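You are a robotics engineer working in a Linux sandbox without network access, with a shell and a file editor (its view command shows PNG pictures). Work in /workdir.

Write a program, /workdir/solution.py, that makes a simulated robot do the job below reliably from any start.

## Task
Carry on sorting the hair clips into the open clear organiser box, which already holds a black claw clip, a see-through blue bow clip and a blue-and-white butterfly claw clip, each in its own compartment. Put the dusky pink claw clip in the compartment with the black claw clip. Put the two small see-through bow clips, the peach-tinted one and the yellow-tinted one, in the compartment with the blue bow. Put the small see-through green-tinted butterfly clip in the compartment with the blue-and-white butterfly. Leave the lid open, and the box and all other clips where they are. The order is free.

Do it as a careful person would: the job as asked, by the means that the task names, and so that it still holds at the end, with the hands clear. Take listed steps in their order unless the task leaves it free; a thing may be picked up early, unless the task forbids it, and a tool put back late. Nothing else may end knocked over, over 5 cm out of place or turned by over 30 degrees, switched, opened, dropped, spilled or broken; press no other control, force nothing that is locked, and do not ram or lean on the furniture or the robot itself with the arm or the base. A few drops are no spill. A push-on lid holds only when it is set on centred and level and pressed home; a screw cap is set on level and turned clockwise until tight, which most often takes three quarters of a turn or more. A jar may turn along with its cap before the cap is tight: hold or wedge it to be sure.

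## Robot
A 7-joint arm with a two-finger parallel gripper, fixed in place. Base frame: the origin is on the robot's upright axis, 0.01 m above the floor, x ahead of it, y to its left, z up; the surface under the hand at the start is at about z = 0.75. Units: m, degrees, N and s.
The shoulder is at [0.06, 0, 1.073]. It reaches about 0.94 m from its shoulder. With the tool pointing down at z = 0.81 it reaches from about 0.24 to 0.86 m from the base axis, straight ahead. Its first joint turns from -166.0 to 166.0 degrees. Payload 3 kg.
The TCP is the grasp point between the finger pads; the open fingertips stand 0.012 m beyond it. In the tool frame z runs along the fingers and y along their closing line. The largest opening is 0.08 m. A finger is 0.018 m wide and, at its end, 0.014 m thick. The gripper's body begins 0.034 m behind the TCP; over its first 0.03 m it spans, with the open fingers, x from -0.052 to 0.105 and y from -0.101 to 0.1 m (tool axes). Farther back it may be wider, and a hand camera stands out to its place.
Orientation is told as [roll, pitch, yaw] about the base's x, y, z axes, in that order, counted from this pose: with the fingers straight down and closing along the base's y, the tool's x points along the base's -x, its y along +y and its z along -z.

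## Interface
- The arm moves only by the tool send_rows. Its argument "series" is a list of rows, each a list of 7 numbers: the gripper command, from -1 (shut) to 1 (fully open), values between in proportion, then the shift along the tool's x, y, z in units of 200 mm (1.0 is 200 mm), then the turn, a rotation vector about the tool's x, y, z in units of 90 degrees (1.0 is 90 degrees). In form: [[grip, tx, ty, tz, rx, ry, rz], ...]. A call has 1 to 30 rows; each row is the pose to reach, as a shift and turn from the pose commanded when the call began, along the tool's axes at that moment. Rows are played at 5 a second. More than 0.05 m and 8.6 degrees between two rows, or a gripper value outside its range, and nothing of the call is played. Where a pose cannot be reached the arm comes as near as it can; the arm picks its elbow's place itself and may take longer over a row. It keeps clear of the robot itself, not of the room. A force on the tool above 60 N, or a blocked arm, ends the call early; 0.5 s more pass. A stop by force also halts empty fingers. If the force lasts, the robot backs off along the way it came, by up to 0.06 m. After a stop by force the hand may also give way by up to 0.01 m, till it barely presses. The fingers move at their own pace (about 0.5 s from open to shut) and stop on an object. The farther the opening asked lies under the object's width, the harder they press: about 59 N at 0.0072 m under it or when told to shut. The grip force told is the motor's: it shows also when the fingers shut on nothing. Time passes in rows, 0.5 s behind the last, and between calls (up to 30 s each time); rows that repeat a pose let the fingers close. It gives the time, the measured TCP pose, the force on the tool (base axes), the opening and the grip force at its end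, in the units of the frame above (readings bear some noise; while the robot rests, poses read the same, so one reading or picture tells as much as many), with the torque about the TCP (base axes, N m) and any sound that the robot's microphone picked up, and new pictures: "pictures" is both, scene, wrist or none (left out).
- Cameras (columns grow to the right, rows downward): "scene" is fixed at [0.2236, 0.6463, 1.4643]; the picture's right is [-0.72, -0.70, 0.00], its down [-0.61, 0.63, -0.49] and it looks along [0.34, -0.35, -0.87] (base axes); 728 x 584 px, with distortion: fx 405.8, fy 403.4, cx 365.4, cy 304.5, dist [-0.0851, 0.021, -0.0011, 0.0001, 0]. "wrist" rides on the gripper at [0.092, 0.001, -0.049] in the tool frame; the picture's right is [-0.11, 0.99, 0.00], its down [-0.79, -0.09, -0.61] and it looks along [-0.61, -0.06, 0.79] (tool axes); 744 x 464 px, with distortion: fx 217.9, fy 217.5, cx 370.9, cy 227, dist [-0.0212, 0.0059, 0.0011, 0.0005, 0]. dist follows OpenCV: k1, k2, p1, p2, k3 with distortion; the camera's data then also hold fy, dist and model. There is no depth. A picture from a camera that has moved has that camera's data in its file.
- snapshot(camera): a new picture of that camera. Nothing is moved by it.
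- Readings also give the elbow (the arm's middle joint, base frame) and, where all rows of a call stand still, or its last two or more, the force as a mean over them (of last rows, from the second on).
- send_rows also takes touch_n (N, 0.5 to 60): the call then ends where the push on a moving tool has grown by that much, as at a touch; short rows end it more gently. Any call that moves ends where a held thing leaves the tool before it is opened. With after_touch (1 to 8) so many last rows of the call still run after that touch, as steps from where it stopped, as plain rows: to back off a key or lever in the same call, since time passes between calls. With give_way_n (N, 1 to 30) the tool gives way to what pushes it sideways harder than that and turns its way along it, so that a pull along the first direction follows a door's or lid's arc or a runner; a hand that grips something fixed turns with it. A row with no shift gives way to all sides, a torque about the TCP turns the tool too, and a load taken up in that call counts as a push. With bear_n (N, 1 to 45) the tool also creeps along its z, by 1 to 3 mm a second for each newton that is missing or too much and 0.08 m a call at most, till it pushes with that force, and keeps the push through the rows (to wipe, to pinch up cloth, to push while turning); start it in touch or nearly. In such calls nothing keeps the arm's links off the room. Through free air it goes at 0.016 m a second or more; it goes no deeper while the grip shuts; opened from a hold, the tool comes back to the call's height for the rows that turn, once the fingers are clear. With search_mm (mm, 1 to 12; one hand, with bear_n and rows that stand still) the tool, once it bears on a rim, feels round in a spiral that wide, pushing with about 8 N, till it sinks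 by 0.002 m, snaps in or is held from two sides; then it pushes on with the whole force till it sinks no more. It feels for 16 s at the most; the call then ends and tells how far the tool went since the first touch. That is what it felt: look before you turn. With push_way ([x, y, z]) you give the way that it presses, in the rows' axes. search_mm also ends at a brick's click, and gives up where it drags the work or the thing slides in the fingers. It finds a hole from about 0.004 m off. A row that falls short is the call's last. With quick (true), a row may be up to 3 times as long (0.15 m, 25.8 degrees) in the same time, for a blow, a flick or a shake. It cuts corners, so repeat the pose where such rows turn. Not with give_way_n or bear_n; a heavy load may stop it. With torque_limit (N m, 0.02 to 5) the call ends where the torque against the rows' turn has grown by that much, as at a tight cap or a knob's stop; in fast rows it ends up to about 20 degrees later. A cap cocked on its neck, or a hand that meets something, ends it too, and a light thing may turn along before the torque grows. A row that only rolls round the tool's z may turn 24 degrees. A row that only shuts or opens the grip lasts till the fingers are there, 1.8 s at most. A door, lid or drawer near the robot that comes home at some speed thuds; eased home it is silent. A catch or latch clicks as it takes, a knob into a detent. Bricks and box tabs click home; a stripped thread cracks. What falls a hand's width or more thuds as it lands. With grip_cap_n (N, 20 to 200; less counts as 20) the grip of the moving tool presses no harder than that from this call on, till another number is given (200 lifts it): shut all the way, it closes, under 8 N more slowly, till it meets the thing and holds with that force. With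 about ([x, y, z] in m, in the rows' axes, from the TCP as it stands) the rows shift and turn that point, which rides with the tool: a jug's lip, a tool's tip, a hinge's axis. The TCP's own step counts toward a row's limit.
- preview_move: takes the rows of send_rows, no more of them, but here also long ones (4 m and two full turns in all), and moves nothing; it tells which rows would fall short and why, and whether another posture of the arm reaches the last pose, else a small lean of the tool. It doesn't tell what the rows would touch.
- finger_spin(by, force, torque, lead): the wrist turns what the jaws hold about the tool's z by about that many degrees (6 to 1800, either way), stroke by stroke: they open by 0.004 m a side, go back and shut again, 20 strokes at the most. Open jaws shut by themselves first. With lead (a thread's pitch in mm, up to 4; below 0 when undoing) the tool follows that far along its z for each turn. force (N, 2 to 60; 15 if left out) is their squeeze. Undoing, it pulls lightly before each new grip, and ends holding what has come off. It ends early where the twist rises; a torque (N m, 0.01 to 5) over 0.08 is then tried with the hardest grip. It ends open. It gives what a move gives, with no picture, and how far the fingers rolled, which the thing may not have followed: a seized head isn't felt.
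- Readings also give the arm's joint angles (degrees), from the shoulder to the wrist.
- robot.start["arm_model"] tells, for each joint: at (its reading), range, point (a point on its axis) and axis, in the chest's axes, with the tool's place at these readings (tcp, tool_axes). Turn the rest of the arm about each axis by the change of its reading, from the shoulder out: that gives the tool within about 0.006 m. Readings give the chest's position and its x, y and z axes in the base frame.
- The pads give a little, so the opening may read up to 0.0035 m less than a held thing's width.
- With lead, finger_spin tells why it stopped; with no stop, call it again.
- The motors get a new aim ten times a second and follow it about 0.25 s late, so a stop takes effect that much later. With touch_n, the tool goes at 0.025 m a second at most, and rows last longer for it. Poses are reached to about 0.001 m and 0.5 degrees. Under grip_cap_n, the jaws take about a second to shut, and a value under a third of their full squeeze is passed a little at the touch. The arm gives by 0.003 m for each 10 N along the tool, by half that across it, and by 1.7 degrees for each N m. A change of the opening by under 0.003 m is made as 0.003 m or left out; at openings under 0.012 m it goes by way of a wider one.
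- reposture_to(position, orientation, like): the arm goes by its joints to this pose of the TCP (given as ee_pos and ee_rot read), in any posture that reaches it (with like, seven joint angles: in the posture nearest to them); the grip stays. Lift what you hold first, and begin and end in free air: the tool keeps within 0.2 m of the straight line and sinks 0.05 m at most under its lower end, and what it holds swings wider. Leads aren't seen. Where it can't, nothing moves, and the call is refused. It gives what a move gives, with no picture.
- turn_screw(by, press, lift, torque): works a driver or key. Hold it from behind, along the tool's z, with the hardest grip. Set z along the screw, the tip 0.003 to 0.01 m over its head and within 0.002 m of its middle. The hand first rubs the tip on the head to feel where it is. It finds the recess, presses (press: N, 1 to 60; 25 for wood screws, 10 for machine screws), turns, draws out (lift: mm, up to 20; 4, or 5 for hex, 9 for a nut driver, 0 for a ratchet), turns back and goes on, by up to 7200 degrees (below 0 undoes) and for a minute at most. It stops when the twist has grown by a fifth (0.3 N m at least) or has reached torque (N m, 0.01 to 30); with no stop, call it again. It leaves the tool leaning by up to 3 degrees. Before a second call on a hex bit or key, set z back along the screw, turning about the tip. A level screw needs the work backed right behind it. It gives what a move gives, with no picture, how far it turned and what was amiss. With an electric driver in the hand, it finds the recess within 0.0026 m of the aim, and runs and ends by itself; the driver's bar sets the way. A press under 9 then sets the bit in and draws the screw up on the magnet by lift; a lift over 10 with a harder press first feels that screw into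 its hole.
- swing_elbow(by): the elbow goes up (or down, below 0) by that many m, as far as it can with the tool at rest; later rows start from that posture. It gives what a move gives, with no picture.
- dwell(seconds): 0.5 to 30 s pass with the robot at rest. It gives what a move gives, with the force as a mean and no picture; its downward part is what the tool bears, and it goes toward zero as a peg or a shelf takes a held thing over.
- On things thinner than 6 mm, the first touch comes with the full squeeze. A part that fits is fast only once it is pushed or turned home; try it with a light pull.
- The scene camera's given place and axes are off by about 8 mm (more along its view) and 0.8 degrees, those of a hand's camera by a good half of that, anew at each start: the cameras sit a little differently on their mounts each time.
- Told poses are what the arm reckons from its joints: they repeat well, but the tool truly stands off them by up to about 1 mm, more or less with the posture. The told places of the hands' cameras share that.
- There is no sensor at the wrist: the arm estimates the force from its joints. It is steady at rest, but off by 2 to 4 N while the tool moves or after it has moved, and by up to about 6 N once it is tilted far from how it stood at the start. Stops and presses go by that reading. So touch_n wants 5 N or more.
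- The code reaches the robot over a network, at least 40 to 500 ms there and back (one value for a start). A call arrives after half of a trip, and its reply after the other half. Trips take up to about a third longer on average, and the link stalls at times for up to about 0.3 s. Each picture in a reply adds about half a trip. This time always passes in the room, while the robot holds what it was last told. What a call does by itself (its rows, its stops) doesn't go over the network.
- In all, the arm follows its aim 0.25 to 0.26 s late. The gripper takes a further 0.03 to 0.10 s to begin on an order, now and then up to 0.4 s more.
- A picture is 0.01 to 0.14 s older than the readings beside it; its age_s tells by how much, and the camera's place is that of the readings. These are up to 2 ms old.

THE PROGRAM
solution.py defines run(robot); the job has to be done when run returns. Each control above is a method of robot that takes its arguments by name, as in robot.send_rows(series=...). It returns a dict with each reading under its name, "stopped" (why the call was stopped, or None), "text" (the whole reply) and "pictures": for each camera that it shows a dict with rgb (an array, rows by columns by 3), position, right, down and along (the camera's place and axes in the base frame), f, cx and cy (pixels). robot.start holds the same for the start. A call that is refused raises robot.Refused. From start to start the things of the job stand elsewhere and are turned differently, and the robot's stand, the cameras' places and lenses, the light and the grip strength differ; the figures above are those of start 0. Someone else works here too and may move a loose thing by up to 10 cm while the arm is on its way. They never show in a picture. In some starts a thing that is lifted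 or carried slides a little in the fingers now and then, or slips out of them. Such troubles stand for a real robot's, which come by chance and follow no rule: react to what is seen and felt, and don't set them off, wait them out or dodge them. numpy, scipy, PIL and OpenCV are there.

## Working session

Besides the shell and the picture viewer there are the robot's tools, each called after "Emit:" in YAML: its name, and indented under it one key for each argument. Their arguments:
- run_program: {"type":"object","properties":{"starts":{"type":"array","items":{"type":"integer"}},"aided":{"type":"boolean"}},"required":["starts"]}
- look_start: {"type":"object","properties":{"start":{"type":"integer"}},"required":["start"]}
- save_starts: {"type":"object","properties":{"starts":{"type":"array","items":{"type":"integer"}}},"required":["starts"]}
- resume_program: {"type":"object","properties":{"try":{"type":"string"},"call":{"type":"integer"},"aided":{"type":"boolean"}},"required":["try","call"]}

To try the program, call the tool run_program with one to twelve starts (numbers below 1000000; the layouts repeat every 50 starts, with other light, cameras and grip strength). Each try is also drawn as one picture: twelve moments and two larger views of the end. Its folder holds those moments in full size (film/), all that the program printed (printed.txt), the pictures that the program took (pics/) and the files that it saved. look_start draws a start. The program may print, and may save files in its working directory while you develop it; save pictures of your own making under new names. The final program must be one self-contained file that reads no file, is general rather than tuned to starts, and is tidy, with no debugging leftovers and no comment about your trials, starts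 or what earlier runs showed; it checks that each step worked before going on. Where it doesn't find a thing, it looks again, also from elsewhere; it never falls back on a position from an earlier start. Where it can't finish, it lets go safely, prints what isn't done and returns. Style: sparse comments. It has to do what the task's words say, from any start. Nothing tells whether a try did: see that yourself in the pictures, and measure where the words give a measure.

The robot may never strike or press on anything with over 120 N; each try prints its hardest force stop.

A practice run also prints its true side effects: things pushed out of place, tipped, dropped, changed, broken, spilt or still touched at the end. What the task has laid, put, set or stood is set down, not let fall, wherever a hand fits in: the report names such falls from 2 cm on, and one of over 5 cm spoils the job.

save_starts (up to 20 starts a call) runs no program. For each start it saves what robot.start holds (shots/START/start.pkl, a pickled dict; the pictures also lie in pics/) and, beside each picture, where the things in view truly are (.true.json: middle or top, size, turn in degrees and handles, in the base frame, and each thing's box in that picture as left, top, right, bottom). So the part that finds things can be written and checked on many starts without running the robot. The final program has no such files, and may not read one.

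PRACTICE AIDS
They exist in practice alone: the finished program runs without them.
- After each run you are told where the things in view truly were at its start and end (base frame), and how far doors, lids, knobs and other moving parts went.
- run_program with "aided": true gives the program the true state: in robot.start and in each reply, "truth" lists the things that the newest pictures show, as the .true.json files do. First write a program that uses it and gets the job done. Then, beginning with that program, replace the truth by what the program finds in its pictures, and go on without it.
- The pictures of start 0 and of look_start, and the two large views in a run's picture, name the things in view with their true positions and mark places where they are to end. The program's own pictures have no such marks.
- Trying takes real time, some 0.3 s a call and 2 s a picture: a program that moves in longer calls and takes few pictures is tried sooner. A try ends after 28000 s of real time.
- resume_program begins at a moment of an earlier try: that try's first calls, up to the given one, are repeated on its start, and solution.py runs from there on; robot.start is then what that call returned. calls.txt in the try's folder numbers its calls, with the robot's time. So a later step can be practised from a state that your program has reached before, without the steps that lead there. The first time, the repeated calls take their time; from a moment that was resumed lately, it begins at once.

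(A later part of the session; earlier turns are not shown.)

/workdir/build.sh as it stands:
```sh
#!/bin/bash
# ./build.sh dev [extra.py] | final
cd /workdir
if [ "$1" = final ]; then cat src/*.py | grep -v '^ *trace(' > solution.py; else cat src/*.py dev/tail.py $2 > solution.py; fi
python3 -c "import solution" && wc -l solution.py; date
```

Emit:
run_program:
  starts: [312,314,316,317,318,319,320,323,324,325]

```text
start 312: the program ran to its end; ended at 544 s after 288 calls; force stops 0; side effects: green butterfly hair clip was let fall 3 cm into its place; picture: runs/047_start312/film.png
truly, at the start (base frame, m): pink claw hair clip middle [0.672, 0.34, 0.757], turned -16.0 degrees; organiser box first compartment top [0.772, 0.239, 0.754], turned -93.0 degrees; peach bow hair clip middle [0.581, 0.357, 0.757], turned -38.0 degrees; organiser box third compartment top [0.768, 0.164, 0.754], turned -93.0 degrees; green butterfly hair clip middle [0.585, 0.429, 0.757], turned 25.0 degrees; organiser box fifth compartment top [0.765, 0.089, 0.754], turned -93.0 degrees; yellow bow hair clip middle [0.706, 0.451, 0.757], turned 120.0 degrees
truly, at the end (base frame, m): pink claw hair clip middle [0.76, 0.243, 0.772], turned 3.0 degrees; organiser box first compartment top [0.769, 0.245, 0.754], turned -92.0 degrees; peach bow hair clip middle [0.756, 0.164, 0.761], turned 14.0 degrees; organiser box third compartment top [0.767, 0.17, 0.754], turned -92.0 degrees; green butterfly hair clip middle [0.739, 0.098, 0.759], turned -163.0 degrees; organiser box fifth compartment top [0.765, 0.095, 0.754], turned -92.0 degrees; yellow bow hair clip middle [0.765, 0.177, 0.767], turned 150.0 degrees; black claw hair clip jaw middle [0.795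, 0.243, 0.768], turned to -0.0 degrees (shut 0.0, open 52.0); pink claw hair clip jaw middle [0.759, 0.248, 0.758], turned to -0.0 degrees (shut 0.0, open 52.0); black claw hair clip middle [0.792, 0.244, 0.759], turned -95.0 degrees; yellow bow hair clip jaw middle [0.763, 0.172, 0.769], turned to -0.0 degrees (shut 0.0, open 24.0); blue bow hair clip middle [0.787, 0.171, 0.767], turned -101.0 degrees; clear organiser box middle [0.763, 0.151, 0.778], turned -92.0 degrees; yellow box handle middle [0.846, 0.149, 0.782], turned to 0.4 degrees (shut 0.0, open 90.0); organiser box lid middle [0.87, 0.148, 0.782], turned to 194.0 degrees (shut 0.0, open 194.0); frosted flat hair clip jaw middle [0.66, 0.175, 0.756], turned to -0.0 degrees (shut 0.0, open 26.0)
truly, parts that move: black flat hair clip jaw turns from 0 (shut) to 26 (open) degrees: -0 at the start, -0 to -0 on the way, -0 at the end; frosted flat hair clip jaw turns from 0 (shut) to 26 (open) degrees: -0 at the start, -0 to -0 on the way, -0 at the end; blue butterfly claw hair clip jaw turns from 0 (shut) to 52 (open) degrees: -0 at the start, -0 to -0 on the way, -0 at the end; blue star hair clip jaw turns from 0 (shut) to 24 (open) degrees: -0 at the start, -0 to -0 on the way, -0 at the end; yellow box handle turns from 0 (shut) to 90 (open) degrees: 0.3 at the start, 0.3 to 0.4 on the way, 0.4 at the end; organiser box lid turns from 0 (shut) to 194 (open) degrees: 194 at the start, 194 to 194 on the way, 194 at the end; black claw hair clip jaw turns from 0 (shut) to 52 (open) degrees: -0 at the start, -0 to -0 on the way, -0 at the end; organiser box latch turns from 0 (shut) to 100 (open) degrees: 70 at the start, 70 to 70 on the way, 70 at the end
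Trying again: the clip has slipped out
Trying again: the clip has slipped out

start 314: the program ran to its end; ended at 355 s after 180 calls; force stops 0; side effects: green butterfly hair clip was let fall 3 cm into its place; picture: runs/047_start314/film.png
truly, at the start (base frame, m): pink claw hair clip middle [0.644, 0.373, 0.759], turned -34.0 degrees; organiser box first compartment top [0.769, 0.288, 0.756], turned -96.0 degrees; peach bow hair clip middle [0.591, 0.363, 0.759], turned -90.0 degrees; organiser box third compartment top [0.762, 0.213, 0.756], turned -96.0 degrees; green butterfly hair clip middle [0.611, 0.541, 0.759], turned 53.0 degrees; organiser box fifth compartment top [0.755, 0.139, 0.756], turned -96.0 degrees; yellow bow hair clip middle [0.693, 0.591, 0.759], turned 46.0 degrees; white plush rabbit middle [0.577, -0.02, 0.77]; pink plush hair clip jaw middle [0.668, -0.006, 0.787], turned to -0.0 degrees (shut 0.0, open 24.0); pink plush hair clip middle [0.672, -0.005, 0.783], turned 2.0 degrees; pink plush middle [0.675, 0.005, 0.766]; blue flat hair clip jaw middle [0.611, 0.064, 0.758], turned to -0.0 degrees (shut 0.0, open 26.0); blue flat hair clip middle [0.603, 0.065, 0.754], turned 172.0 degrees; pink flat hair clip jaw middle [0.615, 0.071, 0.765], turned to -0.0 degrees (shut 0.0, open 26.0); silver bow hair clip middle [0.53, 0.101, 0.76], turned -83.0 degrees; pink flat hair clip middle [0.609, 0.075, 0.759], turned 149.0 degrees
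truly, at the end (base frame, m): pink claw hair clip middle [0.763, 0.288, 0.762], turned -7.0 degrees; organiser box first compartment top [0.769, 0.289, 0.756], turned -96.0 degrees; peach bow hair clip middle [0.753, 0.218, 0.762], turned -160.0 degrees; organiser box third compartment top [0.762, 0.214, 0.756], turned -96.0 degrees; green butterfly hair clip middle [0.731, 0.138, 0.763], turned -18.0 degrees; organiser box fifth compartment top [0.754, 0.139, 0.756], turned -96.0 degrees; yellow bow hair clip middle [0.751, 0.217, 0.773], turned 3.0 degrees; pink claw hair clip jaw middle [0.763, 0.29, 0.776], turned to -0.0 degrees (shut 0.0, open 52.0); black claw hair clip jaw middle [0.798, 0.286, 0.77], turned to -0.0 degrees (shut 0.0, open 52.0); black claw hair clip middle [0.795, 0.286, 0.761], turned -96.0 degrees; blue bow hair clip middle [0.78, 0.213, 0.769], turned -102.0 degrees; clear organiser box middle [0.757, 0.196, 0.78], turned -96.0 degrees; yellow box handle middle [0.839, 0.188, 0.784], turned to 0.4 degrees (shut 0.0, open 90.0); organiser box lid middle [0.864, 0.185, 0.784], turned to 194.0 degrees (shut 0.0, open 194.0); blue butterfly claw hair clip jaw middle [0.769, 0.137, 0.779], turned to -0.0 degrees (shut 0.0, open 52.0); blue butterfly claw hair clip middle [0.769, 0.137, 0.766], turned -116.0 degrees
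truly, parts that move: pink plush hair clip jaw turns from 0 (shut) to 24 (open) degrees: -0 at the start, -0 to -0 on the way, -0 at the end; blue flat hair clip jaw turns from 0 (shut) to 26 (open) degrees: -0 at the start, -0 to -0 on the way, -0 at the end; pink flat hair clip jaw turns from 0 (shut) to 26 (open) degrees: -0 at the start, -0 to -0 on the way, -0 at the end; frosted flat hair clip jaw turns from 0 (shut) to 26 (open) degrees: -0 at the start, -0 to -0 on the way, -0 at the end; lilac flower hair clip jaw turns from 0 (shut) to 24 (open) degrees: -0 at the start, -0 to -0 on the way, -0 at the end; blue butterfly claw hair clip jaw turns from 0 (shut) to 52 (open) degrees: -0 at the start, -0 to -0 on the way, -0 at the end; black flat hair clip jaw turns from 0 (shut) to 26 (open) degrees: -0 at the start, -0 to -0 on the way, -0 at the end; yellow box handle turns from 0 (shut) to 90 (open) degrees: 0.3 at the start, 0.3 to 0.4 on the way, 0.4 at the end
Trying again: the fingers shut on nothing

start 316: the program ran to its end; ended at 37 s after 20 calls; force stops 0; side effects: none; picture: runs/047_start316/film.png
truly, at the start (base frame, m): pink claw hair clip middle [0.608, 0.434, 0.761], turned -16.0 degrees; organiser box first compartment top [0.724, 0.324, 0.758], turned -97.0 degrees; peach bow hair clip middle [0.622, 0.33, 0.761], turned 21.0 degrees; organiser box third compartment top [0.715, 0.25, 0.758], turned -97.0 degrees; green butterfly hair clip middle [0.472, 0.39, 0.761], turned -23.0 degrees; organiser box fifth compartment top [0.706, 0.175, 0.758], turned -97.0 degrees; yellow bow hair clip middle [0.433, 0.222, 0.761], turned -145.0 degrees; silver bow hair clip middle [0.468, 0.161, 0.762], turned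 -23.0 degrees; pink bear hair clip middle [0.537, 0.208, 0.762], turned -85.0 degrees; cream spotted bow hair clip middle [0.513, 0.175, 0.763], turned 2.0 degrees; cream spotted bow hair clip jaw middle [0.509, 0.176, 0.757], turned to -0.0 degrees (shut 0.0, open 24.0); black flat hair clip jaw middle [0.581, 0.236, 0.77], turned to -0.0 degrees (shut 0.0, open 26.0); blue star hair clip middle [0.574, 0.217, 0.761], turned -96.0 degrees; long pale pink hair clip middle [0.559, 0.19, 0.761], turned 5.0 degrees; black flat hair clip middle [0.586, 0.231, 0.764], turned -35.0 degrees; blue star hair clip jaw middle [0.571, 0.218, 0.756], turned to -0.0 degrees (shut 0.0, open 24.0)
truly, at the end (base frame, m): pink claw hair clip middle [0.608, 0.434, 0.761], turned -16.0 degrees; organiser box first compartment top [0.724, 0.324, 0.758], turned -97.0 degrees; peach bow hair clip middle [0.622, 0.33, 0.761], turned 21.0 degrees; organiser box third compartment top [0.715, 0.25, 0.758], turned -97.0 degrees; green butterfly hair clip middle [0.472, 0.39, 0.761], turned -23.0 degrees; organiser box fifth compartment top [0.706, 0.175, 0.758], turned -97.0 degrees; yellow bow hair clip middle [0.433, 0.222, 0.761], turned -145.0 degrees; blue butterfly claw hair clip jaw middle [0.721, 0.173, 0.781], turned to -0.0 degrees (shut 0.0, open 52.0); yellow box handle middle [0.792, 0.221, 0.786], turned to 0.3 degrees (shut 0.0, open 90.0); blue butterfly claw hair clip middle [0.721, 0.172, 0.767], turned -114.0 degrees; clear organiser box middle [0.71, 0.231, 0.782], turned -97.0 degrees; organiser box lid middle [0.816, 0.218, 0.786], turned to 194.0 degrees (shut 0.0, open 194.0); blue bow hair clip middle [0.733, 0.248, 0.765], turned -100.0 degrees; pink plush hair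 clip jaw middle [0.664, 0.037, 0.788], turned to -0.0 degrees (shut 0.0, open 24.0); pink plush hair clip middle [0.668, 0.038, 0.784], turned 6.0 degrees; pink plush middle [0.67, 0.048, 0.768]
truly, parts that move: cream spotted bow hair clip jaw turns from 0 (shut) to 24 (open) degrees: -0 at the start, -0 to -0 on the way, -0 at the end; black flat hair clip jaw turns from 0 (shut) to 26 (open) degrees: -0 at the start, -0 to -0 on the way, -0 at the end; blue star hair clip jaw turns from 0 (shut) to 24 (open) degrees: -0 at the start, -0 to -0 on the way, -0 at the end; blue butterfly claw hair clip jaw turns from 0 (shut) to 52 (open) degrees: -0 at the start, -0 to -0 on the way, -0 at the end; pink plush hair clip jaw turns from 0 (shut) to 24 (open) degrees: -0 at the start, -0 to -0 on the way, -0 at the end; frosted flat hair clip jaw turns from 0 (shut) to 26 (open) degrees: -0 at the start, -0 to -0 on the way, -0 at the end; yellow box handle turns from 0 (shut) to 90 (open) degrees: 0.3 at the start, 0.3 to 0.3 on the way, 0.3 at the end; organiser box lid turns from 0 (shut) to 194 (open) degrees: 194 at the start, 194 to 194 on the way, 194 at the end
Stopping: the box is not where it was
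Not done: the peach bow clip was not seen to end in its compartment.
Not done: the yellow bow clip was not seen to end in its compartment.
Not done: the green butterfly clip was not seen to end in its compartment.
Not done: the pink claw clip was not seen to end in its compartment.

start 317: the program ran to its end; ended at 359 s after 194 calls; force stops 0; side effects: green butterfly hair clip was let fall 4 cm into its place; picture: runs/047_start317/film.png
truly, at the start (base frame, m): pink claw hair clip middle [0.621, 0.499, 0.766], turned -14.0 degrees; organiser box first compartment top [0.71, 0.383, 0.763], turned -79.0 degrees; peach bow hair clip middle [0.483, 0.415, 0.766], turned 136.0 degrees; organiser box third compartment top [0.723, 0.309, 0.763], turned -79.0 degrees; green butterfly hair clip middle [0.514, 0.61, 0.766], turned 104.0 degrees; organiser box fifth compartment top [0.737, 0.236, 0.763], turned -79.0 degrees; yellow bow hair clip middle [0.672, 0.664, 0.766], turned 40.0 degrees; silver bow hair clip middle [0.47, 0.223, 0.767], turned -29.0 degrees
truly, at the end (base frame, m): pink claw hair clip middle [0.702, 0.379, 0.769], turned 5.0 degrees; organiser box first compartment top [0.709, 0.383, 0.763], turned -79.0 degrees; peach bow hair clip middle [0.709, 0.311, 0.769], turned -179.0 degrees; organiser box third compartment top [0.723, 0.309, 0.763], turned -79.0 degrees; yellow bow hair clip middle [0.718, 0.298, 0.775], turned 16.0 degrees; pink claw hair clip jaw middle [0.701, 0.382, 0.782], turned to -0.0 degrees (shut 0.0, open 52.0); black claw hair clip jaw middle [0.737, 0.388, 0.777], turned to -0.0 degrees (shut 0.0, open 52.0); black claw hair clip middle [0.735, 0.388, 0.768], turned -79.0 degrees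; yellow bow hair clip jaw middle [0.717, 0.304, 0.777], turned to -0.0 degrees (shut 0.0, open 24.0); blue bow hair clip middle [0.748, 0.315, 0.775], turned -87.0 degrees; clear organiser box middle [0.723, 0.29, 0.787], turned -79.0 degrees; yellow box handle middle [0.805, 0.305, 0.791], turned to 0.4 degrees (shut 0.0, open 90.0); organiser box lid middle [0.829, 0.31, 0.791], turned to 194.0 degrees (shut 0.0, open 194.0); black flat hair clip jaw middle [0.588, 0.298, 0.775], turned to -0.0 degrees (shut 0.0, open 26.0); black flat hair clip middle [0.594, 0.294, 0.771], turned -31.0 degrees; frosted flat hair clip jaw middle [0.616, 0.278, 0.765], turned to -0.0 degrees (shut 0.0, open 26.0)
truly, parts that move: pink plush hair clip jaw turns from 0 (shut) to 24 (open) degrees: -0 at the start, -0 to -0 on the way, -0 at the end; pink flat hair clip jaw turns from 0 (shut) to 26 (open) degrees: -0 at the start, -0 to -0 on the way, -0 at the end; blue butterfly claw hair clip jaw turns from 0 (shut) to 52 (open) degrees: -0 at the start, -0 to -0 on the way, -0 at the end; blue flat hair clip jaw turns from 0 (shut) to 26 (open) degrees: -0 at the start, -0 to -0 on the way, -0 at the end; yellow box handle turns from 0 (shut) to 90 (open) degrees: 0.3 at the start, 0.3 to 0.4 on the way, 0.4 at the end; organiser box lid turns from 0 (shut) to 194 (open) degrees: 194 at the start, 194 to 194 on the way, 194 at the end; black claw hair clip jaw turns from 0 (shut) to 52 (open) degrees: -0 at the start, -0 to -0 on the way, -0 at the end; frosted flat hair clip jaw turns from 0 (shut) to 26 (open) degrees: -0 at the start, -0 to -0 on the way, -0 at the end
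Trying again: the fingers shut on nothing

start 318: the program ran to its end; ended at 326 s after 177 calls; force stops 0; side effects: none; picture: runs/047_start318/film.png
truly, at the start (base frame, m): pink claw hair clip middle [0.545, 0.578, 0.774], turned 10.0 degrees; organiser box first compartment top [0.662, 0.516, 0.77], turned -38.0 degrees; peach bow hair clip middle [0.556, 0.323, 0.774], turned 154.0 degrees; organiser box third compartment top [0.721, 0.47, 0.77], turned -38.0 degrees; green butterfly hair clip middle [0.457, 0.744, 0.774], turned 124.0 degrees; organiser box fifth compartment top [0.78, 0.423, 0.77], turned -38.0 degrees; yellow bow hair clip middle [0.338, 0.559, 0.774], turned 64.0 degrees; clear shell hair clip middle [0.462, 0.526, 0.774], turned -37.0 degrees; pink bear hair clip middle [0.61, 0.335, 0.775], turned -45.0 degrees; cream spotted bow hair clip middle [0.612, 0.294, 0.776], turned 42.0 degrees; cream spotted bow hair clip jaw middle [0.608, 0.293, 0.77], turned to -0.0 degrees (shut 0.0, open 24.0); black flat hair clip jaw middle [0.624, 0.382, 0.783], turned to -0.0 degrees (shut 0.0, open 26.0); blue star hair clip middle [0.631, 0.365, 0.774], turned -56.0 degrees; black flat hair clip middle [0.631, 0.383, 0.778], turned 6.0 degrees; long pale pink hair clip middle [0.638, 0.335, 0.774], turned 45.0 degrees; lilac flower hair clip middle [0.66, 0.354, 0.78], turned 56.0 degrees
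truly, at the end (base frame, m): pink claw hair clip middle [0.653, 0.502, 0.777], turned 49.0 degrees; organiser box first compartment top [0.658, 0.51, 0.77], turned -39.0 degrees; peach bow hair clip middle [0.72, 0.459, 0.778], turned -143.0 degrees; organiser box third compartment top [0.716, 0.462, 0.77], turned -39.0 degrees; green butterfly hair clip middle [0.763, 0.412, 0.784], turned -126.0 degrees; organiser box fifth compartment top [0.774, 0.415, 0.77], turned -39.0 degrees; yellow bow hair clip middle [0.696, 0.445, 0.778], turned 62.0 degrees; pink claw hair clip jaw middle [0.651, 0.503, 0.79], turned to -0.0 degrees (shut 0.0, open 52.0); black claw hair clip jaw middle [0.676, 0.532, 0.785], turned to -0.0 degrees (shut 0.0, open 52.0); black claw hair clip middle [0.674, 0.53, 0.776], turned -41.0 degrees; blue bow hair clip middle [0.726, 0.474, 0.779], turned 8.0 degrees; clear organiser box middle [0.729, 0.448, 0.795], turned -39.0 degrees; blue bow hair clip jaw middle [0.725, 0.479, 0.775], turned to -0.0 degrees (shut 0.0, open 24.0); yellow bow hair clip jaw middle [0.698, 0.444, 0.773], turned to -0.0 degrees (shut 0.0, open 24.0); yellow box handle middle [0.781, 0.512, 0.798], turned to 0.5 degrees (shut 0.0, open 90.0); organiser box lid middle [0.796, 0.531, 0.799], turned to 194.0 degrees (shut 0.0, open 194.0)
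truly, parts that move: cream spotted bow hair clip jaw turns from 0 (shut) to 24 (open) degrees: -0 at the start, -0 to -0 on the way, -0 at the end; black flat hair clip jaw turns from 0 (shut) to 26 (open) degrees: -0 at the start, -0 to -0 on the way, -0 at the end; pink flat hair clip jaw turns from 0 (shut) to 26 (open) degrees: -0 at the start, -0 to -0 on the way, -0 at the end; blue flat hair clip jaw turns from 0 (shut) to 26 (open) degrees: -0 at the start, -0 to -0 on the way, -0 at the end; silver bow hair clip jaw turns from 0 (shut) to 24 (open) degrees: -0 at the start, -0 to -0 on the way, -0 at the end; blue butterfly claw hair clip jaw turns from 0 (shut) to 52 (open) degrees: -0 at the start, -0 to -0 on the way, -0 at the end; yellow box handle turns from 0 (shut) to 90 (open) degrees: 0.3 at the start, 0.3 to 0.5 on the way, 0.5 at the end; organiser box lid turns from 0 (shut) to 194 (open) degrees: 194 at the start, 194 to 194 on the way, 194 at the end

start 319: the program ran to its end; ended at 291 s after 185 calls; force stops 0; side effects: pink claw hair clip was let fall 5 cm into its place; green butterfly hair clip was let fall 2 cm into its place; picture: runs/047_start319/film.png
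truly, at the start (base frame, m): pink claw hair clip middle [0.62, 0.37, 0.774], turned -29.0 degrees; organiser box first compartment top [0.737, 0.261, 0.77], turned -100.0 degrees; peach bow hair clip middle [0.52, 0.35, 0.774], turned 179.0 degrees; organiser box third compartment top [0.724, 0.187, 0.77], turned -100.0 degrees; green butterfly hair clip middle [0.645, 0.537, 0.774], turned -68.0 degrees; organiser box fifth compartment top [0.71, 0.113, 0.77], turned -100.0 degrees; yellow bow hair clip middle [0.543, 0.259, 0.774], turned 157.0 degrees; silver bow hair clip middle [0.534, 0.077, 0.774], turned -65.0 degrees; pink flat hair clip jaw middle [0.602, 0.097, 0.779], turned to -0.0 degrees (shut 0.0, open 26.0); lilac flower hair clip middle [0.581, 0.132, 0.78], turned 12.0 degrees; cream spotted bow hair clip middle [0.505, 0.121, 0.776], turned 0.0 degrees; pink flat hair clip middle [0.596, 0.092, 0.774], turned -140.0 degrees; long pale pink hair clip middle [0.552, 0.133, 0.774], turned 1.0 degrees; blue flat hair clip jaw middle [0.607, 0.091, 0.773], turned to -0.0 degrees (shut 0.0, open 26.0); white plush rabbit middle [0.557, -0.041, 0.784]; pink bear hair clip middle [0.531, 0.153, 0.775], turned -88.0 degrees
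truly, at the end (base frame, m): pink claw hair clip middle [0.739, 0.263, 0.786], turned 155.0 degrees; organiser box first compartment top [0.737, 0.26, 0.77], turned -100.0 degrees; peach bow hair clip middle [0.717, 0.189, 0.777], turned -159.0 degrees; organiser box third compartment top [0.723, 0.186, 0.77], turned -100.0 degrees; green butterfly hair clip middle [0.685, 0.114, 0.777], turned -33.0 degrees; organiser box fifth compartment top [0.71, 0.112, 0.77], turned -100.0 degrees; yellow bow hair clip middle [0.695, 0.188, 0.783], turned 149.0 degrees; pink claw hair clip jaw middle [0.734, 0.25, 0.787], turned to -0.0 degrees (shut 0.0, open 52.0); black claw hair clip jaw middle [0.768, 0.251, 0.785], turned to -0.0 degrees (shut 0.0, open 52.0); black claw hair clip middle [0.767, 0.252, 0.776], turned -100.0 degrees; blue bow hair clip middle [0.742, 0.184, 0.783], turned -108.0 degrees; clear organiser box middle [0.717, 0.168, 0.795], turned -100.0 degrees; yellow bow hair clip jaw middle [0.698, 0.189, 0.778], turned to -0.0 degrees (shut 0.0, open 24.0); yellow box handle middle [0.798, 0.153, 0.799], turned to 0.3 degrees (shut 0.0, open 90.0); organiser box lid middle [0.823, 0.149, 0.799], turned to 194.0 degrees (shut 0.0, open 194.0); blue butterfly claw hair clip jaw middle [0.725, 0.109, 0.794], turned to -0.0 degrees (shut 0.0, open 52.0)
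truly, parts that move: pink flat hair clip jaw turns from 0 (shut) to 26 (open) degrees: -0 at the start, -0 to -0 on the way, -0 at the end; blue flat hair clip jaw turns from 0 (shut) to 26 (open) degrees: -0 at the start, -0 to -0 on the way, -0 at the end; blue butterfly claw hair clip jaw turns from 0 (shut) to 52 (open) degrees: -0 at the start, -0 to -0 on the way, -0 at the end; frosted flat hair clip jaw turns from 0 (shut) to 26 (open) degrees: -0 at the start, -0 to -0 on the way, -0 at the end; black flat hair clip jaw turns from 0 (shut) to 26 (open) degrees: -0 at the start, -0 to -0 on the way, -0 at the end; yellow box handle turns from 0 (shut) to 90 (open) degrees: 0.3 at the start, 0.3 to 0.3 on the way, 0.3 at the end; organiser box lid turns from 0 (shut) to 194 (open) degrees: 194 at the start, 194 to 194 on the way, 194 at the end; black claw hair clip jaw turns from 0 (shut) to 52 (open) degrees: -0 at the start, -0 to -0 on the way, -0 at the end
Trying again: the clip does not show in its compartment
Trying again: the clip has slipped out

start 320: the program ran to its end; ended at 338 s after 176 calls; force stops 0; side effects: none; picture: runs/047_start320/film.png
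truly, at the start (base frame, m): pink claw hair clip middle [0.686, 0.383, 0.771], turned -25.0 degrees; organiser box first compartment top [0.772, 0.306, 0.768], turned -92.0 degrees; peach bow hair clip middle [0.682, 0.335, 0.771], turned 159.0 degrees; organiser box third compartment top [0.769, 0.231, 0.768], turned -92.0 degrees; green butterfly hair clip middle [0.578, 0.521, 0.771], turned 42.0 degrees; organiser box fifth compartment top [0.766, 0.156, 0.768], turned -92.0 degrees; yellow bow hair clip middle [0.595, 0.371, 0.771], turned 159.0 degrees
truly, at the end (base frame, m): pink claw hair clip middle [0.763, 0.305, 0.774], turned -6.0 degrees; organiser box first compartment top [0.772, 0.306, 0.768], turned -92.0 degrees; peach bow hair clip middle [0.771, 0.23, 0.787], turned -179.0 degrees; organiser box third compartment top [0.769, 0.231, 0.768], turned -92.0 degrees; green butterfly hair clip middle [0.743, 0.159, 0.773], turned -152.0 degrees; organiser box fifth compartment top [0.766, 0.156, 0.768], turned -92.0 degrees; yellow bow hair clip middle [0.756, 0.234, 0.774], turned -161.0 degrees; pink claw hair clip jaw middle [0.762, 0.308, 0.788], turned to -0.0 degrees (shut 0.0, open 52.0); black claw hair clip jaw middle [0.798, 0.305, 0.782], turned to -0.0 degrees (shut 0.0, open 52.0); black claw hair clip middle [0.796, 0.305, 0.773], turned -93.0 degrees; blue bow hair clip middle [0.787, 0.232, 0.781], turned -97.0 degrees; clear organiser box middle [0.765, 0.213, 0.792], turned -92.0 degrees; yellow box handle middle [0.848, 0.209, 0.796], turned to 0.4 degrees (shut 0.0, open 90.0); organiser box lid middle [0.872, 0.208, 0.796], turned to 194.0 degrees (shut 0.0, open 194.0); blue butterfly claw hair clip jaw middle [0.781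, 0.155, 0.791], turned to -0.0 degrees (shut 0.0, open 52.0); green butterfly hair clip jaw middle [0.743, 0.158, 0.778], turned to -0.0 degrees (shut 0.0, open 24.0)
truly, parts that move: black flat hair clip jaw turns from 0 (shut) to 26 (open) degrees: -0 at the start, -0 to -0 on the way, -0 at the end; frosted flat hair clip jaw turns from 0 (shut) to 26 (open) degrees: -0 at the start, -0 to -0 on the way, -0 at the end; pink flat hair clip jaw turns from 0 (shut) to 26 (open) degrees: -0 at the start, -0 to -0 on the way, -0 at the end; blue butterfly claw hair clip jaw turns from 0 (shut) to 52 (open) degrees: -0 at the start, -0 to -0 on the way, -0 at the end; yellow box handle turns from 0 (shut) to 90 (open) degrees: 0.3 at the start, 0.3 to 0.4 on the way, 0.4 at the end; organiser box lid turns from 0 (shut) to 194 (open) degrees: 194 at the start, 194 to 194 on the way, 194 at the end; black claw hair clip jaw turns from 0 (shut) to 52 (open) degrees: -0 at the start, -0 to -0 on the way, -0 at the end; organiser box latch turns from 0 (shut) to 100 (open) degrees: 70 at the start, 70 to 70 on the way, 70 at the end

start 323: the program ran to its end; ended at 276 s after 145 calls; force stops 0; side effects: none; picture: runs/047_start323/film.png
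truly, at the start (base frame, m): pink claw hair clip middle [0.711, 0.224, 0.772], turned -15.0 degrees; organiser box first compartment top [0.804, 0.131, 0.769], turned -94.0 degrees; peach bow hair clip middle [0.617, 0.392, 0.772], turned 54.0 degrees; organiser box third compartment top [0.8, 0.056, 0.769], turned -94.0 degrees; green butterfly hair clip middle [0.716, 0.397, 0.772], turned -37.0 degrees; organiser box fifth compartment top [0.795, -0.019, 0.769], turned -94.0 degrees; yellow bow hair clip middle [0.57, 0.322, 0.772], turned 72.0 degrees; silver bow hair clip middle [0.563, -0.034, 0.773], turned -32.0 degrees; cream spotted bow hair clip middle [0.583, -0.012, 0.775], turned -10.0 degrees; pink bear hair clip middle [0.612, 0.014, 0.774], turned -90.0 degrees; cream spotted bow hair clip jaw middle [0.58, -0.01, 0.769], turned to -0.0 degrees (shut 0.0, open 24.0); long pale pink hair clip middle [0.632, -0.007, 0.772], turned 0.0 degrees; blue star hair clip middle [0.652, 0.019, 0.773], turned -100.0 degrees; black flat hair clip jaw middle [0.668, 0.049, 0.772], turned to -0.0 degrees (shut 0.0, open 26.0); lilac flower hair clip middle [0.661, -0.008, 0.779], turned 11.0 degrees; black flat hair clip middle [0.672, 0.043, 0.768], turned -55.0 degrees
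truly, at the end (base frame, m): pink claw hair clip middle [0.794, 0.13, 0.775], turned -7.0 degrees; organiser box first compartment top [0.802, 0.131, 0.769], turned -93.0 degrees; peach bow hair clip middle [0.789, 0.056, 0.775], turned -10.0 degrees; organiser box third compartment top [0.798, 0.057, 0.769], turned -93.0 degrees; green butterfly hair clip middle [0.768, -0.016, 0.775], turned -8.0 degrees; organiser box fifth compartment top [0.794, -0.018, 0.769], turned -93.0 degrees; yellow bow hair clip middle [0.792, 0.044, 0.782], turned -6.0 degrees; pink claw hair clip jaw middle [0.794, 0.132, 0.789], turned to -0.0 degrees (shut 0.0, open 52.0); black claw hair clip jaw middle [0.831, 0.129, 0.783], turned to -0.0 degrees (shut 0.0, open 52.0); black claw hair clip middle [0.829, 0.13, 0.774], turned -95.0 degrees; blue bow hair clip middle [0.82, 0.057, 0.782], turned -100.0 degrees; yellow bow hair clip jaw middle [0.793, 0.05, 0.783], turned to -0.0 degrees (shut 0.0, open 24.0); clear organiser box middle [0.794, 0.038, 0.793], turned -93.0 degrees; yellow box handle middle [0.876, 0.033, 0.797], turned to 0.4 degrees (shut 0.0, open 90.0); organiser box lid middle [0.901, 0.032, 0.797], turned to 194.0 degrees (shut 0.0, open 194.0); blue butterfly claw hair clip jaw middle [0.809, -0.02, 0.792], turned to -0.0 degrees (shut 0.0, open 52.0)
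truly, parts that move: cream spotted bow hair clip jaw turns from 0 (shut) to 24 (open) degrees: -0 at the start, -0 to -0 on the way, -0 at the end; black flat hair clip jaw turns from 0 (shut) to 26 (open) degrees: -0 at the start, -0 to -0 on the way, -0 at the end; pink claw hair clip jaw turns from 0 (shut) to 52 (open) degrees: -0 at the start, -0 to -0 on the way, -0 at the end; black claw hair clip jaw turns from 0 (shut) to 52 (open) degrees: -0 at the start, -0 to -0 on the way, -0 at the end; frosted flat hair clip jaw turns from 0 (shut) to 26 (open) degrees: -0 at the start, -0 to -0 on the way, -0 at the end; blue star hair clip jaw turns from 0 (shut) to 24 (open) degrees: -0 at the start, -0 to -0 on the way, -0 at the end; blue butterfly claw hair clip jaw turns from 0 (shut) to 52 (open) degrees: -0 at the start, -0 to -0 on the way, -0 at the end; yellow box handle turns from 0 (shut) to 90 (open) degrees: 0.3 at the start, 0.3 to 0.4 on the way, 0.4 at the end

start 324: the program ran to its end; ended at 388 s after 195 calls; force stops 0; side effects: green butterfly hair clip was let fall 2 cm into its place; picture: runs/047_start324/film.png
truly, at the start (base frame, m): pink claw hair clip middle [0.674, 0.353, 0.769], turned -20.0 degrees; organiser box first compartment top [0.743, 0.238, 0.766], turned -92.0 degrees; peach bow hair clip middle [0.507, 0.212, 0.77], turned 10.0 degrees; organiser box third compartment top [0.74, 0.163, 0.766], turned -92.0 degrees; green butterfly hair clip middle [0.691, 0.559, 0.77], turned 16.0 degrees; organiser box fifth compartment top [0.738, 0.088, 0.766], turned -92.0 degrees; yellow bow hair clip middle [0.736, 0.575, 0.77], turned -96.0 degrees; cream spotted bow hair clip middle [0.527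, 0.127, 0.772], turned -5.0 degrees; silver bow hair clip middle [0.556, 0.066, 0.77], turned -35.0 degrees; white plush rabbit middle [0.564, -0.039, 0.78]; pink bear hair clip middle [0.556, 0.157, 0.771], turned -94.0 degrees; long pale pink hair clip middle [0.574, 0.135, 0.769], turned -4.0 degrees; pink flat hair clip jaw middle [0.604, 0.08, 0.775], turned to -0.0 degrees (shut 0.0, open 26.0); blue flat hair clip middle [0.591, 0.076, 0.764], turned 162.0 degrees; blue flat hair clip jaw middle [0.598, 0.074, 0.769], turned to -0.0 degrees (shut 0.0, open 26.0); pink flat hair clip middle [0.598, 0.084, 0.77], turned 140.0 degrees
truly, at the end (base frame, m): pink claw hair clip middle [0.736, 0.237, 0.779], turned -1.0 degrees; peach bow hair clip middle [0.732, 0.164, 0.772], turned -28.0 degrees; organiser box third compartment top [0.74, 0.163, 0.766], turned -92.0 degrees; green butterfly hair clip middle [0.709, 0.093, 0.771], turned -173.0 degrees; yellow bow hair clip middle [0.722, 0.156, 0.778], turned 177.0 degrees; pink claw hair clip jaw middle [0.729, 0.241, 0.79], turned to -0.0 degrees (shut 0.0, open 52.0); black claw hair clip jaw middle [0.766, 0.237, 0.781], turned to -0.0 degrees (shut 0.0, open 52.0); black claw hair clip middle [0.764, 0.237, 0.772], turned -95.0 degrees; blue bow hair clip middle [0.759, 0.164, 0.779], turned -99.0 degrees; clear organiser box middle [0.736, 0.144, 0.791], turned -92.0 degrees; yellow bow hair clip jaw middle [0.724, 0.159, 0.773], turned to -0.0 degrees (shut 0.0, open 24.0); yellow box handle middle [0.819, 0.141, 0.794], turned to 0.4 degrees (shut 0.0, open 90.0); organiser box lid middle [0.844, 0.14, 0.795], turned to 194.0 degrees (shut 0.0, open 194.0); blue butterfly claw hair clip jaw middle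 [0.752, 0.087, 0.79], turned to -0.0 degrees (shut 0.0, open 52.0); frosted flat hair clip jaw middle [0.636, 0.158, 0.769], turned to -0.0 degrees (shut 0.0, open 26.0); black flat hair clip jaw middle [0.601, 0.178, 0.777], turned to -0.0 degrees (shut 0.0, open 26.0)
truly, parts that move: pink flat hair clip jaw turns from 0 (shut) to 26 (open) degrees: -0 at the start, -0 to -0 on the way, -0 at the end; blue flat hair clip jaw turns from 0 (shut) to 26 (open) degrees: -0 at the start, -0 to -0 on the way, -0 at the end; black flat hair clip jaw turns from 0 (shut) to 26 (open) degrees: -0 at the start, -0 to -0 on the way, -0 at the end; frosted flat hair clip jaw turns from 0 (shut) to 26 (open) degrees: -0 at the start, -0 to -0 on the way, -0 at the end; blue butterfly claw hair clip jaw turns from 0 (shut) to 52 (open) degrees: -0 at the start, -0 to -0 on the way, -0 at the end; yellow box handle turns from 0 (shut) to 90 (open) degrees: 0.3 at the start, 0.3 to 0.4 on the way, 0.4 at the end; organiser box lid turns from 0 (shut) to 194 (open) degrees: 194 at the start, 194 to 194 on the way, 194 at the end; black claw hair clip jaw turns from 0 (shut) to 52 (open) degrees: -0 at the start, -0 to -0 on the way, -0 at the end

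start 325: the program ran to its end; ended at 332 s after 172 calls; force stops 0; side effects: none; picture: runs/047_start325/film.png
truly, at the start (base frame, m): pink claw hair clip middle [0.788, -0.138, 0.767], turned -61.0 degrees; organiser box first compartment top [0.786, -0.258, 0.764], turned -133.0 degrees; peach bow hair clip middle [0.736, 0.012, 0.768], turned -50.0 degrees; organiser box third compartment top [0.735, -0.313, 0.764], turned -133.0 degrees; green butterfly hair clip middle [0.945, -0.019, 0.768], turned -7.0 degrees; organiser box fifth compartment top [0.684, -0.368, 0.764], turned -133.0 degrees; yellow bow hair clip middle [0.704, -0.094, 0.768], turned 52.0 degrees; silver bow hair clip middle [0.504, -0.245, 0.768], turned -46.0 degrees; cream spotted bow hair clip middle [0.537, -0.221, 0.77], turned -42.0 degrees; pink bear hair clip middle [0.578, -0.214, 0.769], turned -130.0 degrees; long pale pink hair clip middle [0.58, -0.242, 0.767], turned -40.0 degrees; pink flat hair clip jaw middle [0.547, -0.303, 0.773], turned to -0.0 degrees (shut 0.0, open 26.0); pink flat hair clip middle [0.54, -0.302, 0.767], turned 170.0 degrees; lilac flower hair clip middle [0.602, -0.262, 0.774], turned -29.0 degrees; blue star hair clip middle [0.608, -0.23, 0.767], turned -140.0 degrees; blue flat hair clip jaw middle [0.546, -0.312, 0.767], turned to -0.0 degrees (shut 0.0, open 26.0)
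truly, at the end (base frame, m): pink claw hair clip middle [0.779, -0.255, 0.77], turned -49.0 degrees; organiser box first compartment top [0.786, -0.258, 0.764], turned -133.0 degrees; peach bow hair clip middle [0.733, -0.316, 0.772], turned 21.0 degrees; organiser box third compartment top [0.735, -0.313, 0.764], turned -133.0 degrees; organiser box fifth compartment top [0.684, -0.368, 0.764], turned -133.0 degrees; yellow bow hair clip middle [0.72, -0.294, 0.772], turned -23.0 degrees; pink claw hair clip jaw middle [0.781, -0.252, 0.784], turned to -0.0 degrees (shut 0.0, open 52.0); black claw hair clip jaw middle [0.807, -0.277, 0.778], turned to -0.0 degrees (shut 0.0, open 52.0); black claw hair clip middle [0.805, -0.276, 0.77], turned -131.0 degrees; blue bow hair clip middle [0.749, -0.324, 0.777], turned -140.0 degrees; clear organiser box middle [0.719, -0.325, 0.789], turned -133.0 degrees; blue bow hair clip jaw middle [0.752, -0.324, 0.771], turned to -0.0 degrees (shut 0.0, open 24.0); yellow bow hair clip jaw middle [0.719, -0.297, 0.767], turned to -0.0 degrees (shut 0.0, open 24.0); yellow box handle middle [0.78, -0.381, 0.792], turned to 0.3 degrees (shut 0.0, open 90.0); organiser box lid middle [0.798, -0.398, 0.793], turned to 194.0 degrees (shut 0.0, open 194.0); frosted flat hair clip jaw middle [0.66, -0.252, 0.767], turned to -0.0 degrees (shut 0.0, open 26.0)
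truly, parts that move: pink flat hair clip jaw turns from 0 (shut) to 26 (open) degrees: -0 at the start, -0 to -0 on the way, -0 at the end; blue flat hair clip jaw turns from 0 (shut) to 26 (open) degrees: -0 at the start, -0 to -0 on the way, -0 at the end; pink claw hair clip jaw turns from 0 (shut) to 52 (open) degrees: -0 at the start, -0 to -0 on the way, -0 at the end; black flat hair clip jaw turns from 0 (shut) to 26 (open) degrees: -0 at the start, -0 to -0 on the way, -0 at the end; yellow bow hair clip jaw turns from 0 (shut) to 24 (open) degrees: -0 at the start, -0 to -0 on the way, -0 at the end; clear shell hair clip jaw turns from 0 (shut) to 24 (open) degrees: -0 at the start, -0 to -0 on the way, -0 at the end; frosted flat hair clip jaw turns from 0 (shut) to 26 (open) degrees: -0 at the start, -0 to -0 on the way, -0 at the end; black claw hair clip jaw turns from 0 (shut) to 52 (open) degrees: -0 at the start, -0 to -0 on the way, -0 at the end
```

```bash
cd /workdir; ./build.sh dev; sed -n '/^def read_homes/,/^def /p' src/e_clips.py
```

```text
1357 solution.py
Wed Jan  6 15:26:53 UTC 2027
def read_homes(views, box):
    """For each clip whose like is seen: its compartment's middle along the box, and the end (in v) that is free."""
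    def in_all_views(height, value):
        patches = [Patch(view, Sheet(box.point([0, 0, height]), 0.15, 0.0015, box.yaw)) for view in views]
        least = np.min([np.where(patch.seen, value(patch), 1.0) for patch in patches], axis=0)
        least = blur(np.float32(np.maximum(least, 0)), 3)[72:129]
        return np.array([least[:, k - 5:k + 6].max(1) for k in np.round(100 + MIDDLES / 0.0015).astype(int)])

    homes, free = {}, list(range(len(MIDDLES)))
    for names, height, value, least in (([CLAW], 0.014, lambda p: -p.light, 0.2),
                                        ([BUTTERFLY], 0.033, lambda p: p.blue - p.red, 0.05),
                                        (BOWS, 0.01, lambda p: p.blue - p.red, 0.018)):
        strength = in_all_views(height, value)
        k = max(free, key=lambda k: strength[k].max())
        trace("homes", names[0], np.round(strength.max(1), 3), strength[k].argmax() * 1.5 - 42)
        if strength[k].max() >= least:
            free.remove(k)
            homes.update({name: (MIDDLES[k], -1 if strength[k].argmax() > 24 else 1) for name in names})
    return homes


def difference(before, after):
```

Emit:
run_program:
  starts: [316,318]
  aided: true

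```text
start 316: the program ran to its end; ended at 40 s after 20 calls; force stops 0; side effects: none; picture: runs/048_start316/film.png
truly, at the start (base frame, m): pink claw hair clip middle [0.608, 0.434, 0.761], turned -16.0 degrees; organiser box first compartment top [0.724, 0.324, 0.758], turned -97.0 degrees; peach bow hair clip middle [0.622, 0.33, 0.761], turned 21.0 degrees; organiser box third compartment top [0.715, 0.25, 0.758], turned -97.0 degrees; green butterfly hair clip middle [0.472, 0.39, 0.761], turned -23.0 degrees; organiser box fifth compartment top [0.706, 0.175, 0.758], turned -97.0 degrees; yellow bow hair clip middle [0.433, 0.222, 0.761], turned -145.0 degrees; silver bow hair clip middle [0.468, 0.161, 0.762], turned -23.0 degrees; pink bear hair clip middle [0.537, 0.208, 0.762], turned -85.0 degrees; cream spotted bow hair clip middle [0.513, 0.175, 0.763], turned 2.0 degrees; cream spotted bow hair clip jaw middle [0.509, 0.176, 0.757], turned to -0.0 degrees (shut 0.0, open 24.0); black flat hair clip jaw middle [0.581, 0.236, 0.77], turned to -0.0 degrees (shut 0.0, open 26.0); blue star hair clip middle [0.574, 0.217, 0.761], turned -96.0 degrees; long pale pink hair clip middle [0.559, 0.19, 0.761], turned 5.0 degrees; black flat hair clip middle [0.586, 0.231, 0.764], turned -35.0 degrees; blue star hair clip jaw middle [0.571, 0.218, 0.756], turned to -0.0 degrees (shut 0.0, open 24.0)
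truly, at the end (base frame, m): pink claw hair clip middle [0.608, 0.434, 0.761], turned -16.0 degrees; organiser box first compartment top [0.724, 0.324, 0.758], turned -97.0 degrees; peach bow hair clip middle [0.622, 0.33, 0.761], turned 21.0 degrees; organiser box third compartment top [0.715, 0.25, 0.758], turned -97.0 degrees; green butterfly hair clip middle [0.472, 0.39, 0.761], turned -23.0 degrees; organiser box fifth compartment top [0.706, 0.175, 0.758], turned -97.0 degrees; yellow bow hair clip middle [0.433, 0.222, 0.761], turned -145.0 degrees; blue butterfly claw hair clip jaw middle [0.721, 0.173, 0.781], turned to -0.0 degrees (shut 0.0, open 52.0); yellow box handle middle [0.792, 0.221, 0.786], turned to 0.3 degrees (shut 0.0, open 90.0); clear organiser box middle [0.71, 0.231, 0.782], turned -97.0 degrees; organiser box lid middle [0.816, 0.218, 0.786], turned to 194.0 degrees (shut 0.0, open 194.0); blue butterfly claw hair clip middle [0.721, 0.172, 0.767], turned -114.0 degrees; blue bow hair clip middle [0.733, 0.248, 0.765], turned -100.0 degrees; black claw hair clip jaw middle [0.746, 0.321, 0.772], turned to -0.0 degrees (shut 0.0, open 52.0); black claw hair clip middle [0.744, 0.322, 0.763], turned -100.0 degrees; frosted flat hair clip jaw middle [0.611, 0.201, 0.76], turned to -0.0 degrees (shut 0.0, open 26.0)
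truly, parts that move: cream spotted bow hair clip jaw turns from 0 (shut) to 24 (open) degrees: -0 at the start, -0 to -0 on the way, -0 at the end; black flat hair clip jaw turns from 0 (shut) to 26 (open) degrees: -0 at the start, -0 to -0 on the way, -0 at the end; blue star hair clip jaw turns from 0 (shut) to 24 (open) degrees: -0 at the start, -0 to -0 on the way, -0 at the end; blue butterfly claw hair clip jaw turns from 0 (shut) to 52 (open) degrees: -0 at the start, -0 to -0 on the way, -0 at the end; pink plush hair clip jaw turns from 0 (shut) to 24 (open) degrees: -0 at the start, -0 to -0 on the way, -0 at the end; frosted flat hair clip jaw turns from 0 (shut) to 26 (open) degrees: -0 at the start, -0 to -0 on the way, -0 at the end; yellow box handle turns from 0 (shut) to 90 (open) degrees: 0.3 at the start, 0.3 to 0.3 on the way, 0.3 at the end; organiser box lid turns from 0 (shut) to 194 (open) degrees: 194 at the start, 194 to 194 on the way, 194 at the end
Stopping: the box is not where it was
Not done: the peach bow clip was not seen to end in its compartment.
Not done: the yellow bow clip was not seen to end in its compartment.
Not done: the green butterfly clip was not seen to end in its compartment.
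Not done: the pink claw clip was not seen to end in its compartment.

start 318: the program ran to its end; ended at 348 s after 194 calls; force stops 0; side effects: none; picture: runs/048_start318/film.png
truly, at the start (base frame, m): pink claw hair clip middle [0.545, 0.578, 0.774], turned 10.0 degrees; organiser box first compartment top [0.662, 0.516, 0.77], turned -38.0 degrees; peach bow hair clip middle [0.556, 0.323, 0.774], turned 154.0 degrees; organiser box third compartment top [0.721, 0.47, 0.77], turned -38.0 degrees; green butterfly hair clip middle [0.457, 0.744, 0.774], turned 124.0 degrees; organiser box fifth compartment top [0.78, 0.423, 0.77], turned -38.0 degrees; yellow bow hair clip middle [0.338, 0.559, 0.774], turned 64.0 degrees; clear shell hair clip middle [0.462, 0.526, 0.774], turned -37.0 degrees; pink bear hair clip middle [0.61, 0.335, 0.775], turned -45.0 degrees; cream spotted bow hair clip middle [0.612, 0.294, 0.776], turned 42.0 degrees; cream spotted bow hair clip jaw middle [0.608, 0.293, 0.77], turned to -0.0 degrees (shut 0.0, open 24.0); black flat hair clip jaw middle [0.624, 0.382, 0.783], turned to -0.0 degrees (shut 0.0, open 26.0); blue star hair clip middle [0.631, 0.365, 0.774], turned -56.0 degrees; black flat hair clip middle [0.631, 0.383, 0.778], turned 6.0 degrees; long pale pink hair clip middle [0.638, 0.335, 0.774], turned 45.0 degrees; lilac flower hair clip middle [0.66, 0.354, 0.78], turned 56.0 degrees
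truly, at the end (base frame, m): pink claw hair clip middle [0.652, 0.5, 0.777], turned 49.0 degrees; organiser box first compartment top [0.658, 0.509, 0.77], turned -40.0 degrees; peach bow hair clip middle [0.712, 0.46, 0.777], turned -93.0 degrees; organiser box third compartment top [0.716, 0.461, 0.77], turned -40.0 degrees; green butterfly hair clip middle [0.765, 0.4, 0.784], turned -120.0 degrees; organiser box fifth compartment top [0.773, 0.413, 0.77], turned -40.0 degrees; yellow bow hair clip middle [0.715, 0.458, 0.788], turned 47.0 degrees; pink claw hair clip jaw middle [0.649, 0.501, 0.79], turned to -0.0 degrees (shut 0.0, open 52.0); black claw hair clip jaw middle [0.676, 0.531, 0.785], turned to -0.0 degrees (shut 0.0, open 52.0); black claw hair clip middle [0.675, 0.53, 0.776], turned -40.0 degrees; blue bow hair clip middle [0.729, 0.479, 0.783], turned -49.0 degrees; clear organiser box middle [0.728, 0.447, 0.795], turned -40.0 degrees; yellow box handle middle [0.781, 0.51, 0.799], turned to 0.4 degrees (shut 0.0, open 90.0); black flat hair clip jaw middle [0.624, 0.382, 0.783], turned to -0.0 degrees (shut 0.0, open 26.0); organiser box lid middle [0.797, 0.529, 0.799], turned to 194.0 degrees (shut 0.0, open 194.0); black flat hair clip middle [0.631, 0.383, 0.778], turned 6.0 degrees
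truly, parts that move: cream spotted bow hair clip jaw turns from 0 (shut) to 24 (open) degrees: -0 at the start, -0 to -0 on the way, -0 at the end; black flat hair clip jaw turns from 0 (shut) to 26 (open) degrees: -0 at the start, -0 to -0 on the way, -0 at the end; pink flat hair clip jaw turns from 0 (shut) to 26 (open) degrees: -0 at the start, -0 to -0 on the way, -0 at the end; blue flat hair clip jaw turns from 0 (shut) to 26 (open) degrees: -0 at the start, -0 to -0 on the way, -0 at the end; silver bow hair clip jaw turns from 0 (shut) to 24 (open) degrees: -0 at the start, -0 to -0 on the way, -0 at the end; blue butterfly claw hair clip jaw turns from 0 (shut) to 52 (open) degrees: -0 at the start, -0 to -0 on the way, -0 at the end; yellow box handle turns from 0 (shut) to 90 (open) degrees: 0.3 at the start, 0.3 to 0.4 on the way, 0.4 at the end; organiser box lid turns from 0 (shut) to 194 (open) degrees: 194 at the start, 194 to 194 on the way, 194 at the end
```

```bash
cd /workdir; head -24 runs/048_start316/state.txt | cut -c1-150; echo; grep 'placed\|lowered\| box \|SETB' runs/048_start318/state.txt | cut -c1-200
```

```text
   2 p1 sweep 15 [0.7128 0.2297 0.7536] -97.65 0.7222
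  18 p5 homes pink claw [0.0300 0.1290 0.0360 0.2620 0.0260 0.3120] -33
  18 p5 homes green butterfly [0.0030 0.0100 0.0010 0.3020 0.5350 0.9460] -21
  18 p5 homes peach bow [0.0040 0.0670 0.0010 0.0410 0.0150 0.0510] 19.5
  18 p5 box [0.7075 0.1933 0.7544] -97.26 0.791 [0.0071 0.0009 -0.0037 -0.0007 0.0098 0.0133]
  18 p5 wall 15
  29 p6 refit [-0.0014 0.0000 0.0008] -0.1259 0.06667
  37 p9 remeasure [-0.0375 0.0007 0.0000] -0.01321 0.7544
  37 p9 homes pink claw [0.8450 0.0520 0.1440 0.0190 0.3790 0.0870] 16.5
  37 p9 homes green butterfly [0.3690 0.0220 0.0510 0.0010 0.3000 0.0330] 18
  37 p9 homes peach bow [0.0300 0.0050 0.0630 0.0020 0.0300 0.0900] -30
  37 p9 homes pink claw [0.0700 0.8450 0.0520 0.1440 0.0160 0.3790] 16.5
  37 p9 homes green butterfly [0.3330 0.3690 0.0220 0.0510 0.0010 0.3000] 39
  37 p9 homes peach bow [0.0180 0.0300 0.0050 0.0670 0.0010 0.0310] 21
  37 p9 homes pink claw [0.0510 0.1440 0.0160 0.3790 0.1400 0.9980] -42
  37 p9 homes green butterfly [0.0220 0.0510 0.0010 0.3000 0.0610 1.0000] 18
  37 p9 homes peach bow [0.0050 0.0630 0.0010 0.0310 0.1470 0.9970] -30

  19 p5 box [0.7348 0.4583 0.7671] -38.08 0.8333 [0.0038 -0.0009 0.0036 0.0022 0.0075 -0.0015]
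 100 p21 lowered peach bow [0.0002 -0.0000 0.0202] 0.0289 None | inhand [1. 0. 5.] y1 t4 | clear -0 -2 28 y0 t0 | blue  -19 19 11 y-3 t0 | peach -17 -0 27 y-89 t4
 113 p23 placed peach bow | clear -0 -3 28 y0 t0 | blue  -20 18 16 y-4 t30 | peach -23 -1 10 y-81 t35
 150 p28 lowered yellow bow [-0.0009 -0.0051 0.0290] 0.0312 None | inhand [ 2. -1.  6.] y1 t4 | clear 0 -3 28 y0 t0 | blue  -20 18 16 y-4 t30 | yello -18 -4 35 y91 t4
 163 p30 placed yellow bow | clear 0 -2 28 y-0 t0 | blue  -20 20 16 y-4 t28 | yello -15 -7 21 y86 t4
 269 p46 lowered green butterfly [0.0009 -0.0111 0.0387] 0.0308 None | inhand [ 0. -0.  6.] y1 t11 | clear 1 -3 28 y-0 t0 | blue  -20 20 16 y-4 t28 | green 58 -10 45 y-89 t11
 295 p52 placed green butterfly | clear 1 -3 28 y0 t0 | blue  -19 22 16 y-10 t27 | green 60 -15 17 y-81 t54
 331 p59 lowered pink claw [-0.0003 -0.0078 0.0333] 0.0359 None | inhand [ 2. -1. 26.] y-1 t104 | clear 1 -3 28 y0 t0 | blue  -19 22 16 y-10 t27 | pink  -92 -7 19 y89 t104
 344 p61 placed pink claw | clear 1 -3 28 y-0 t0 | blue  -19 22 16 y-9 t27 | pink  -92 -11 10 y89 t104
```

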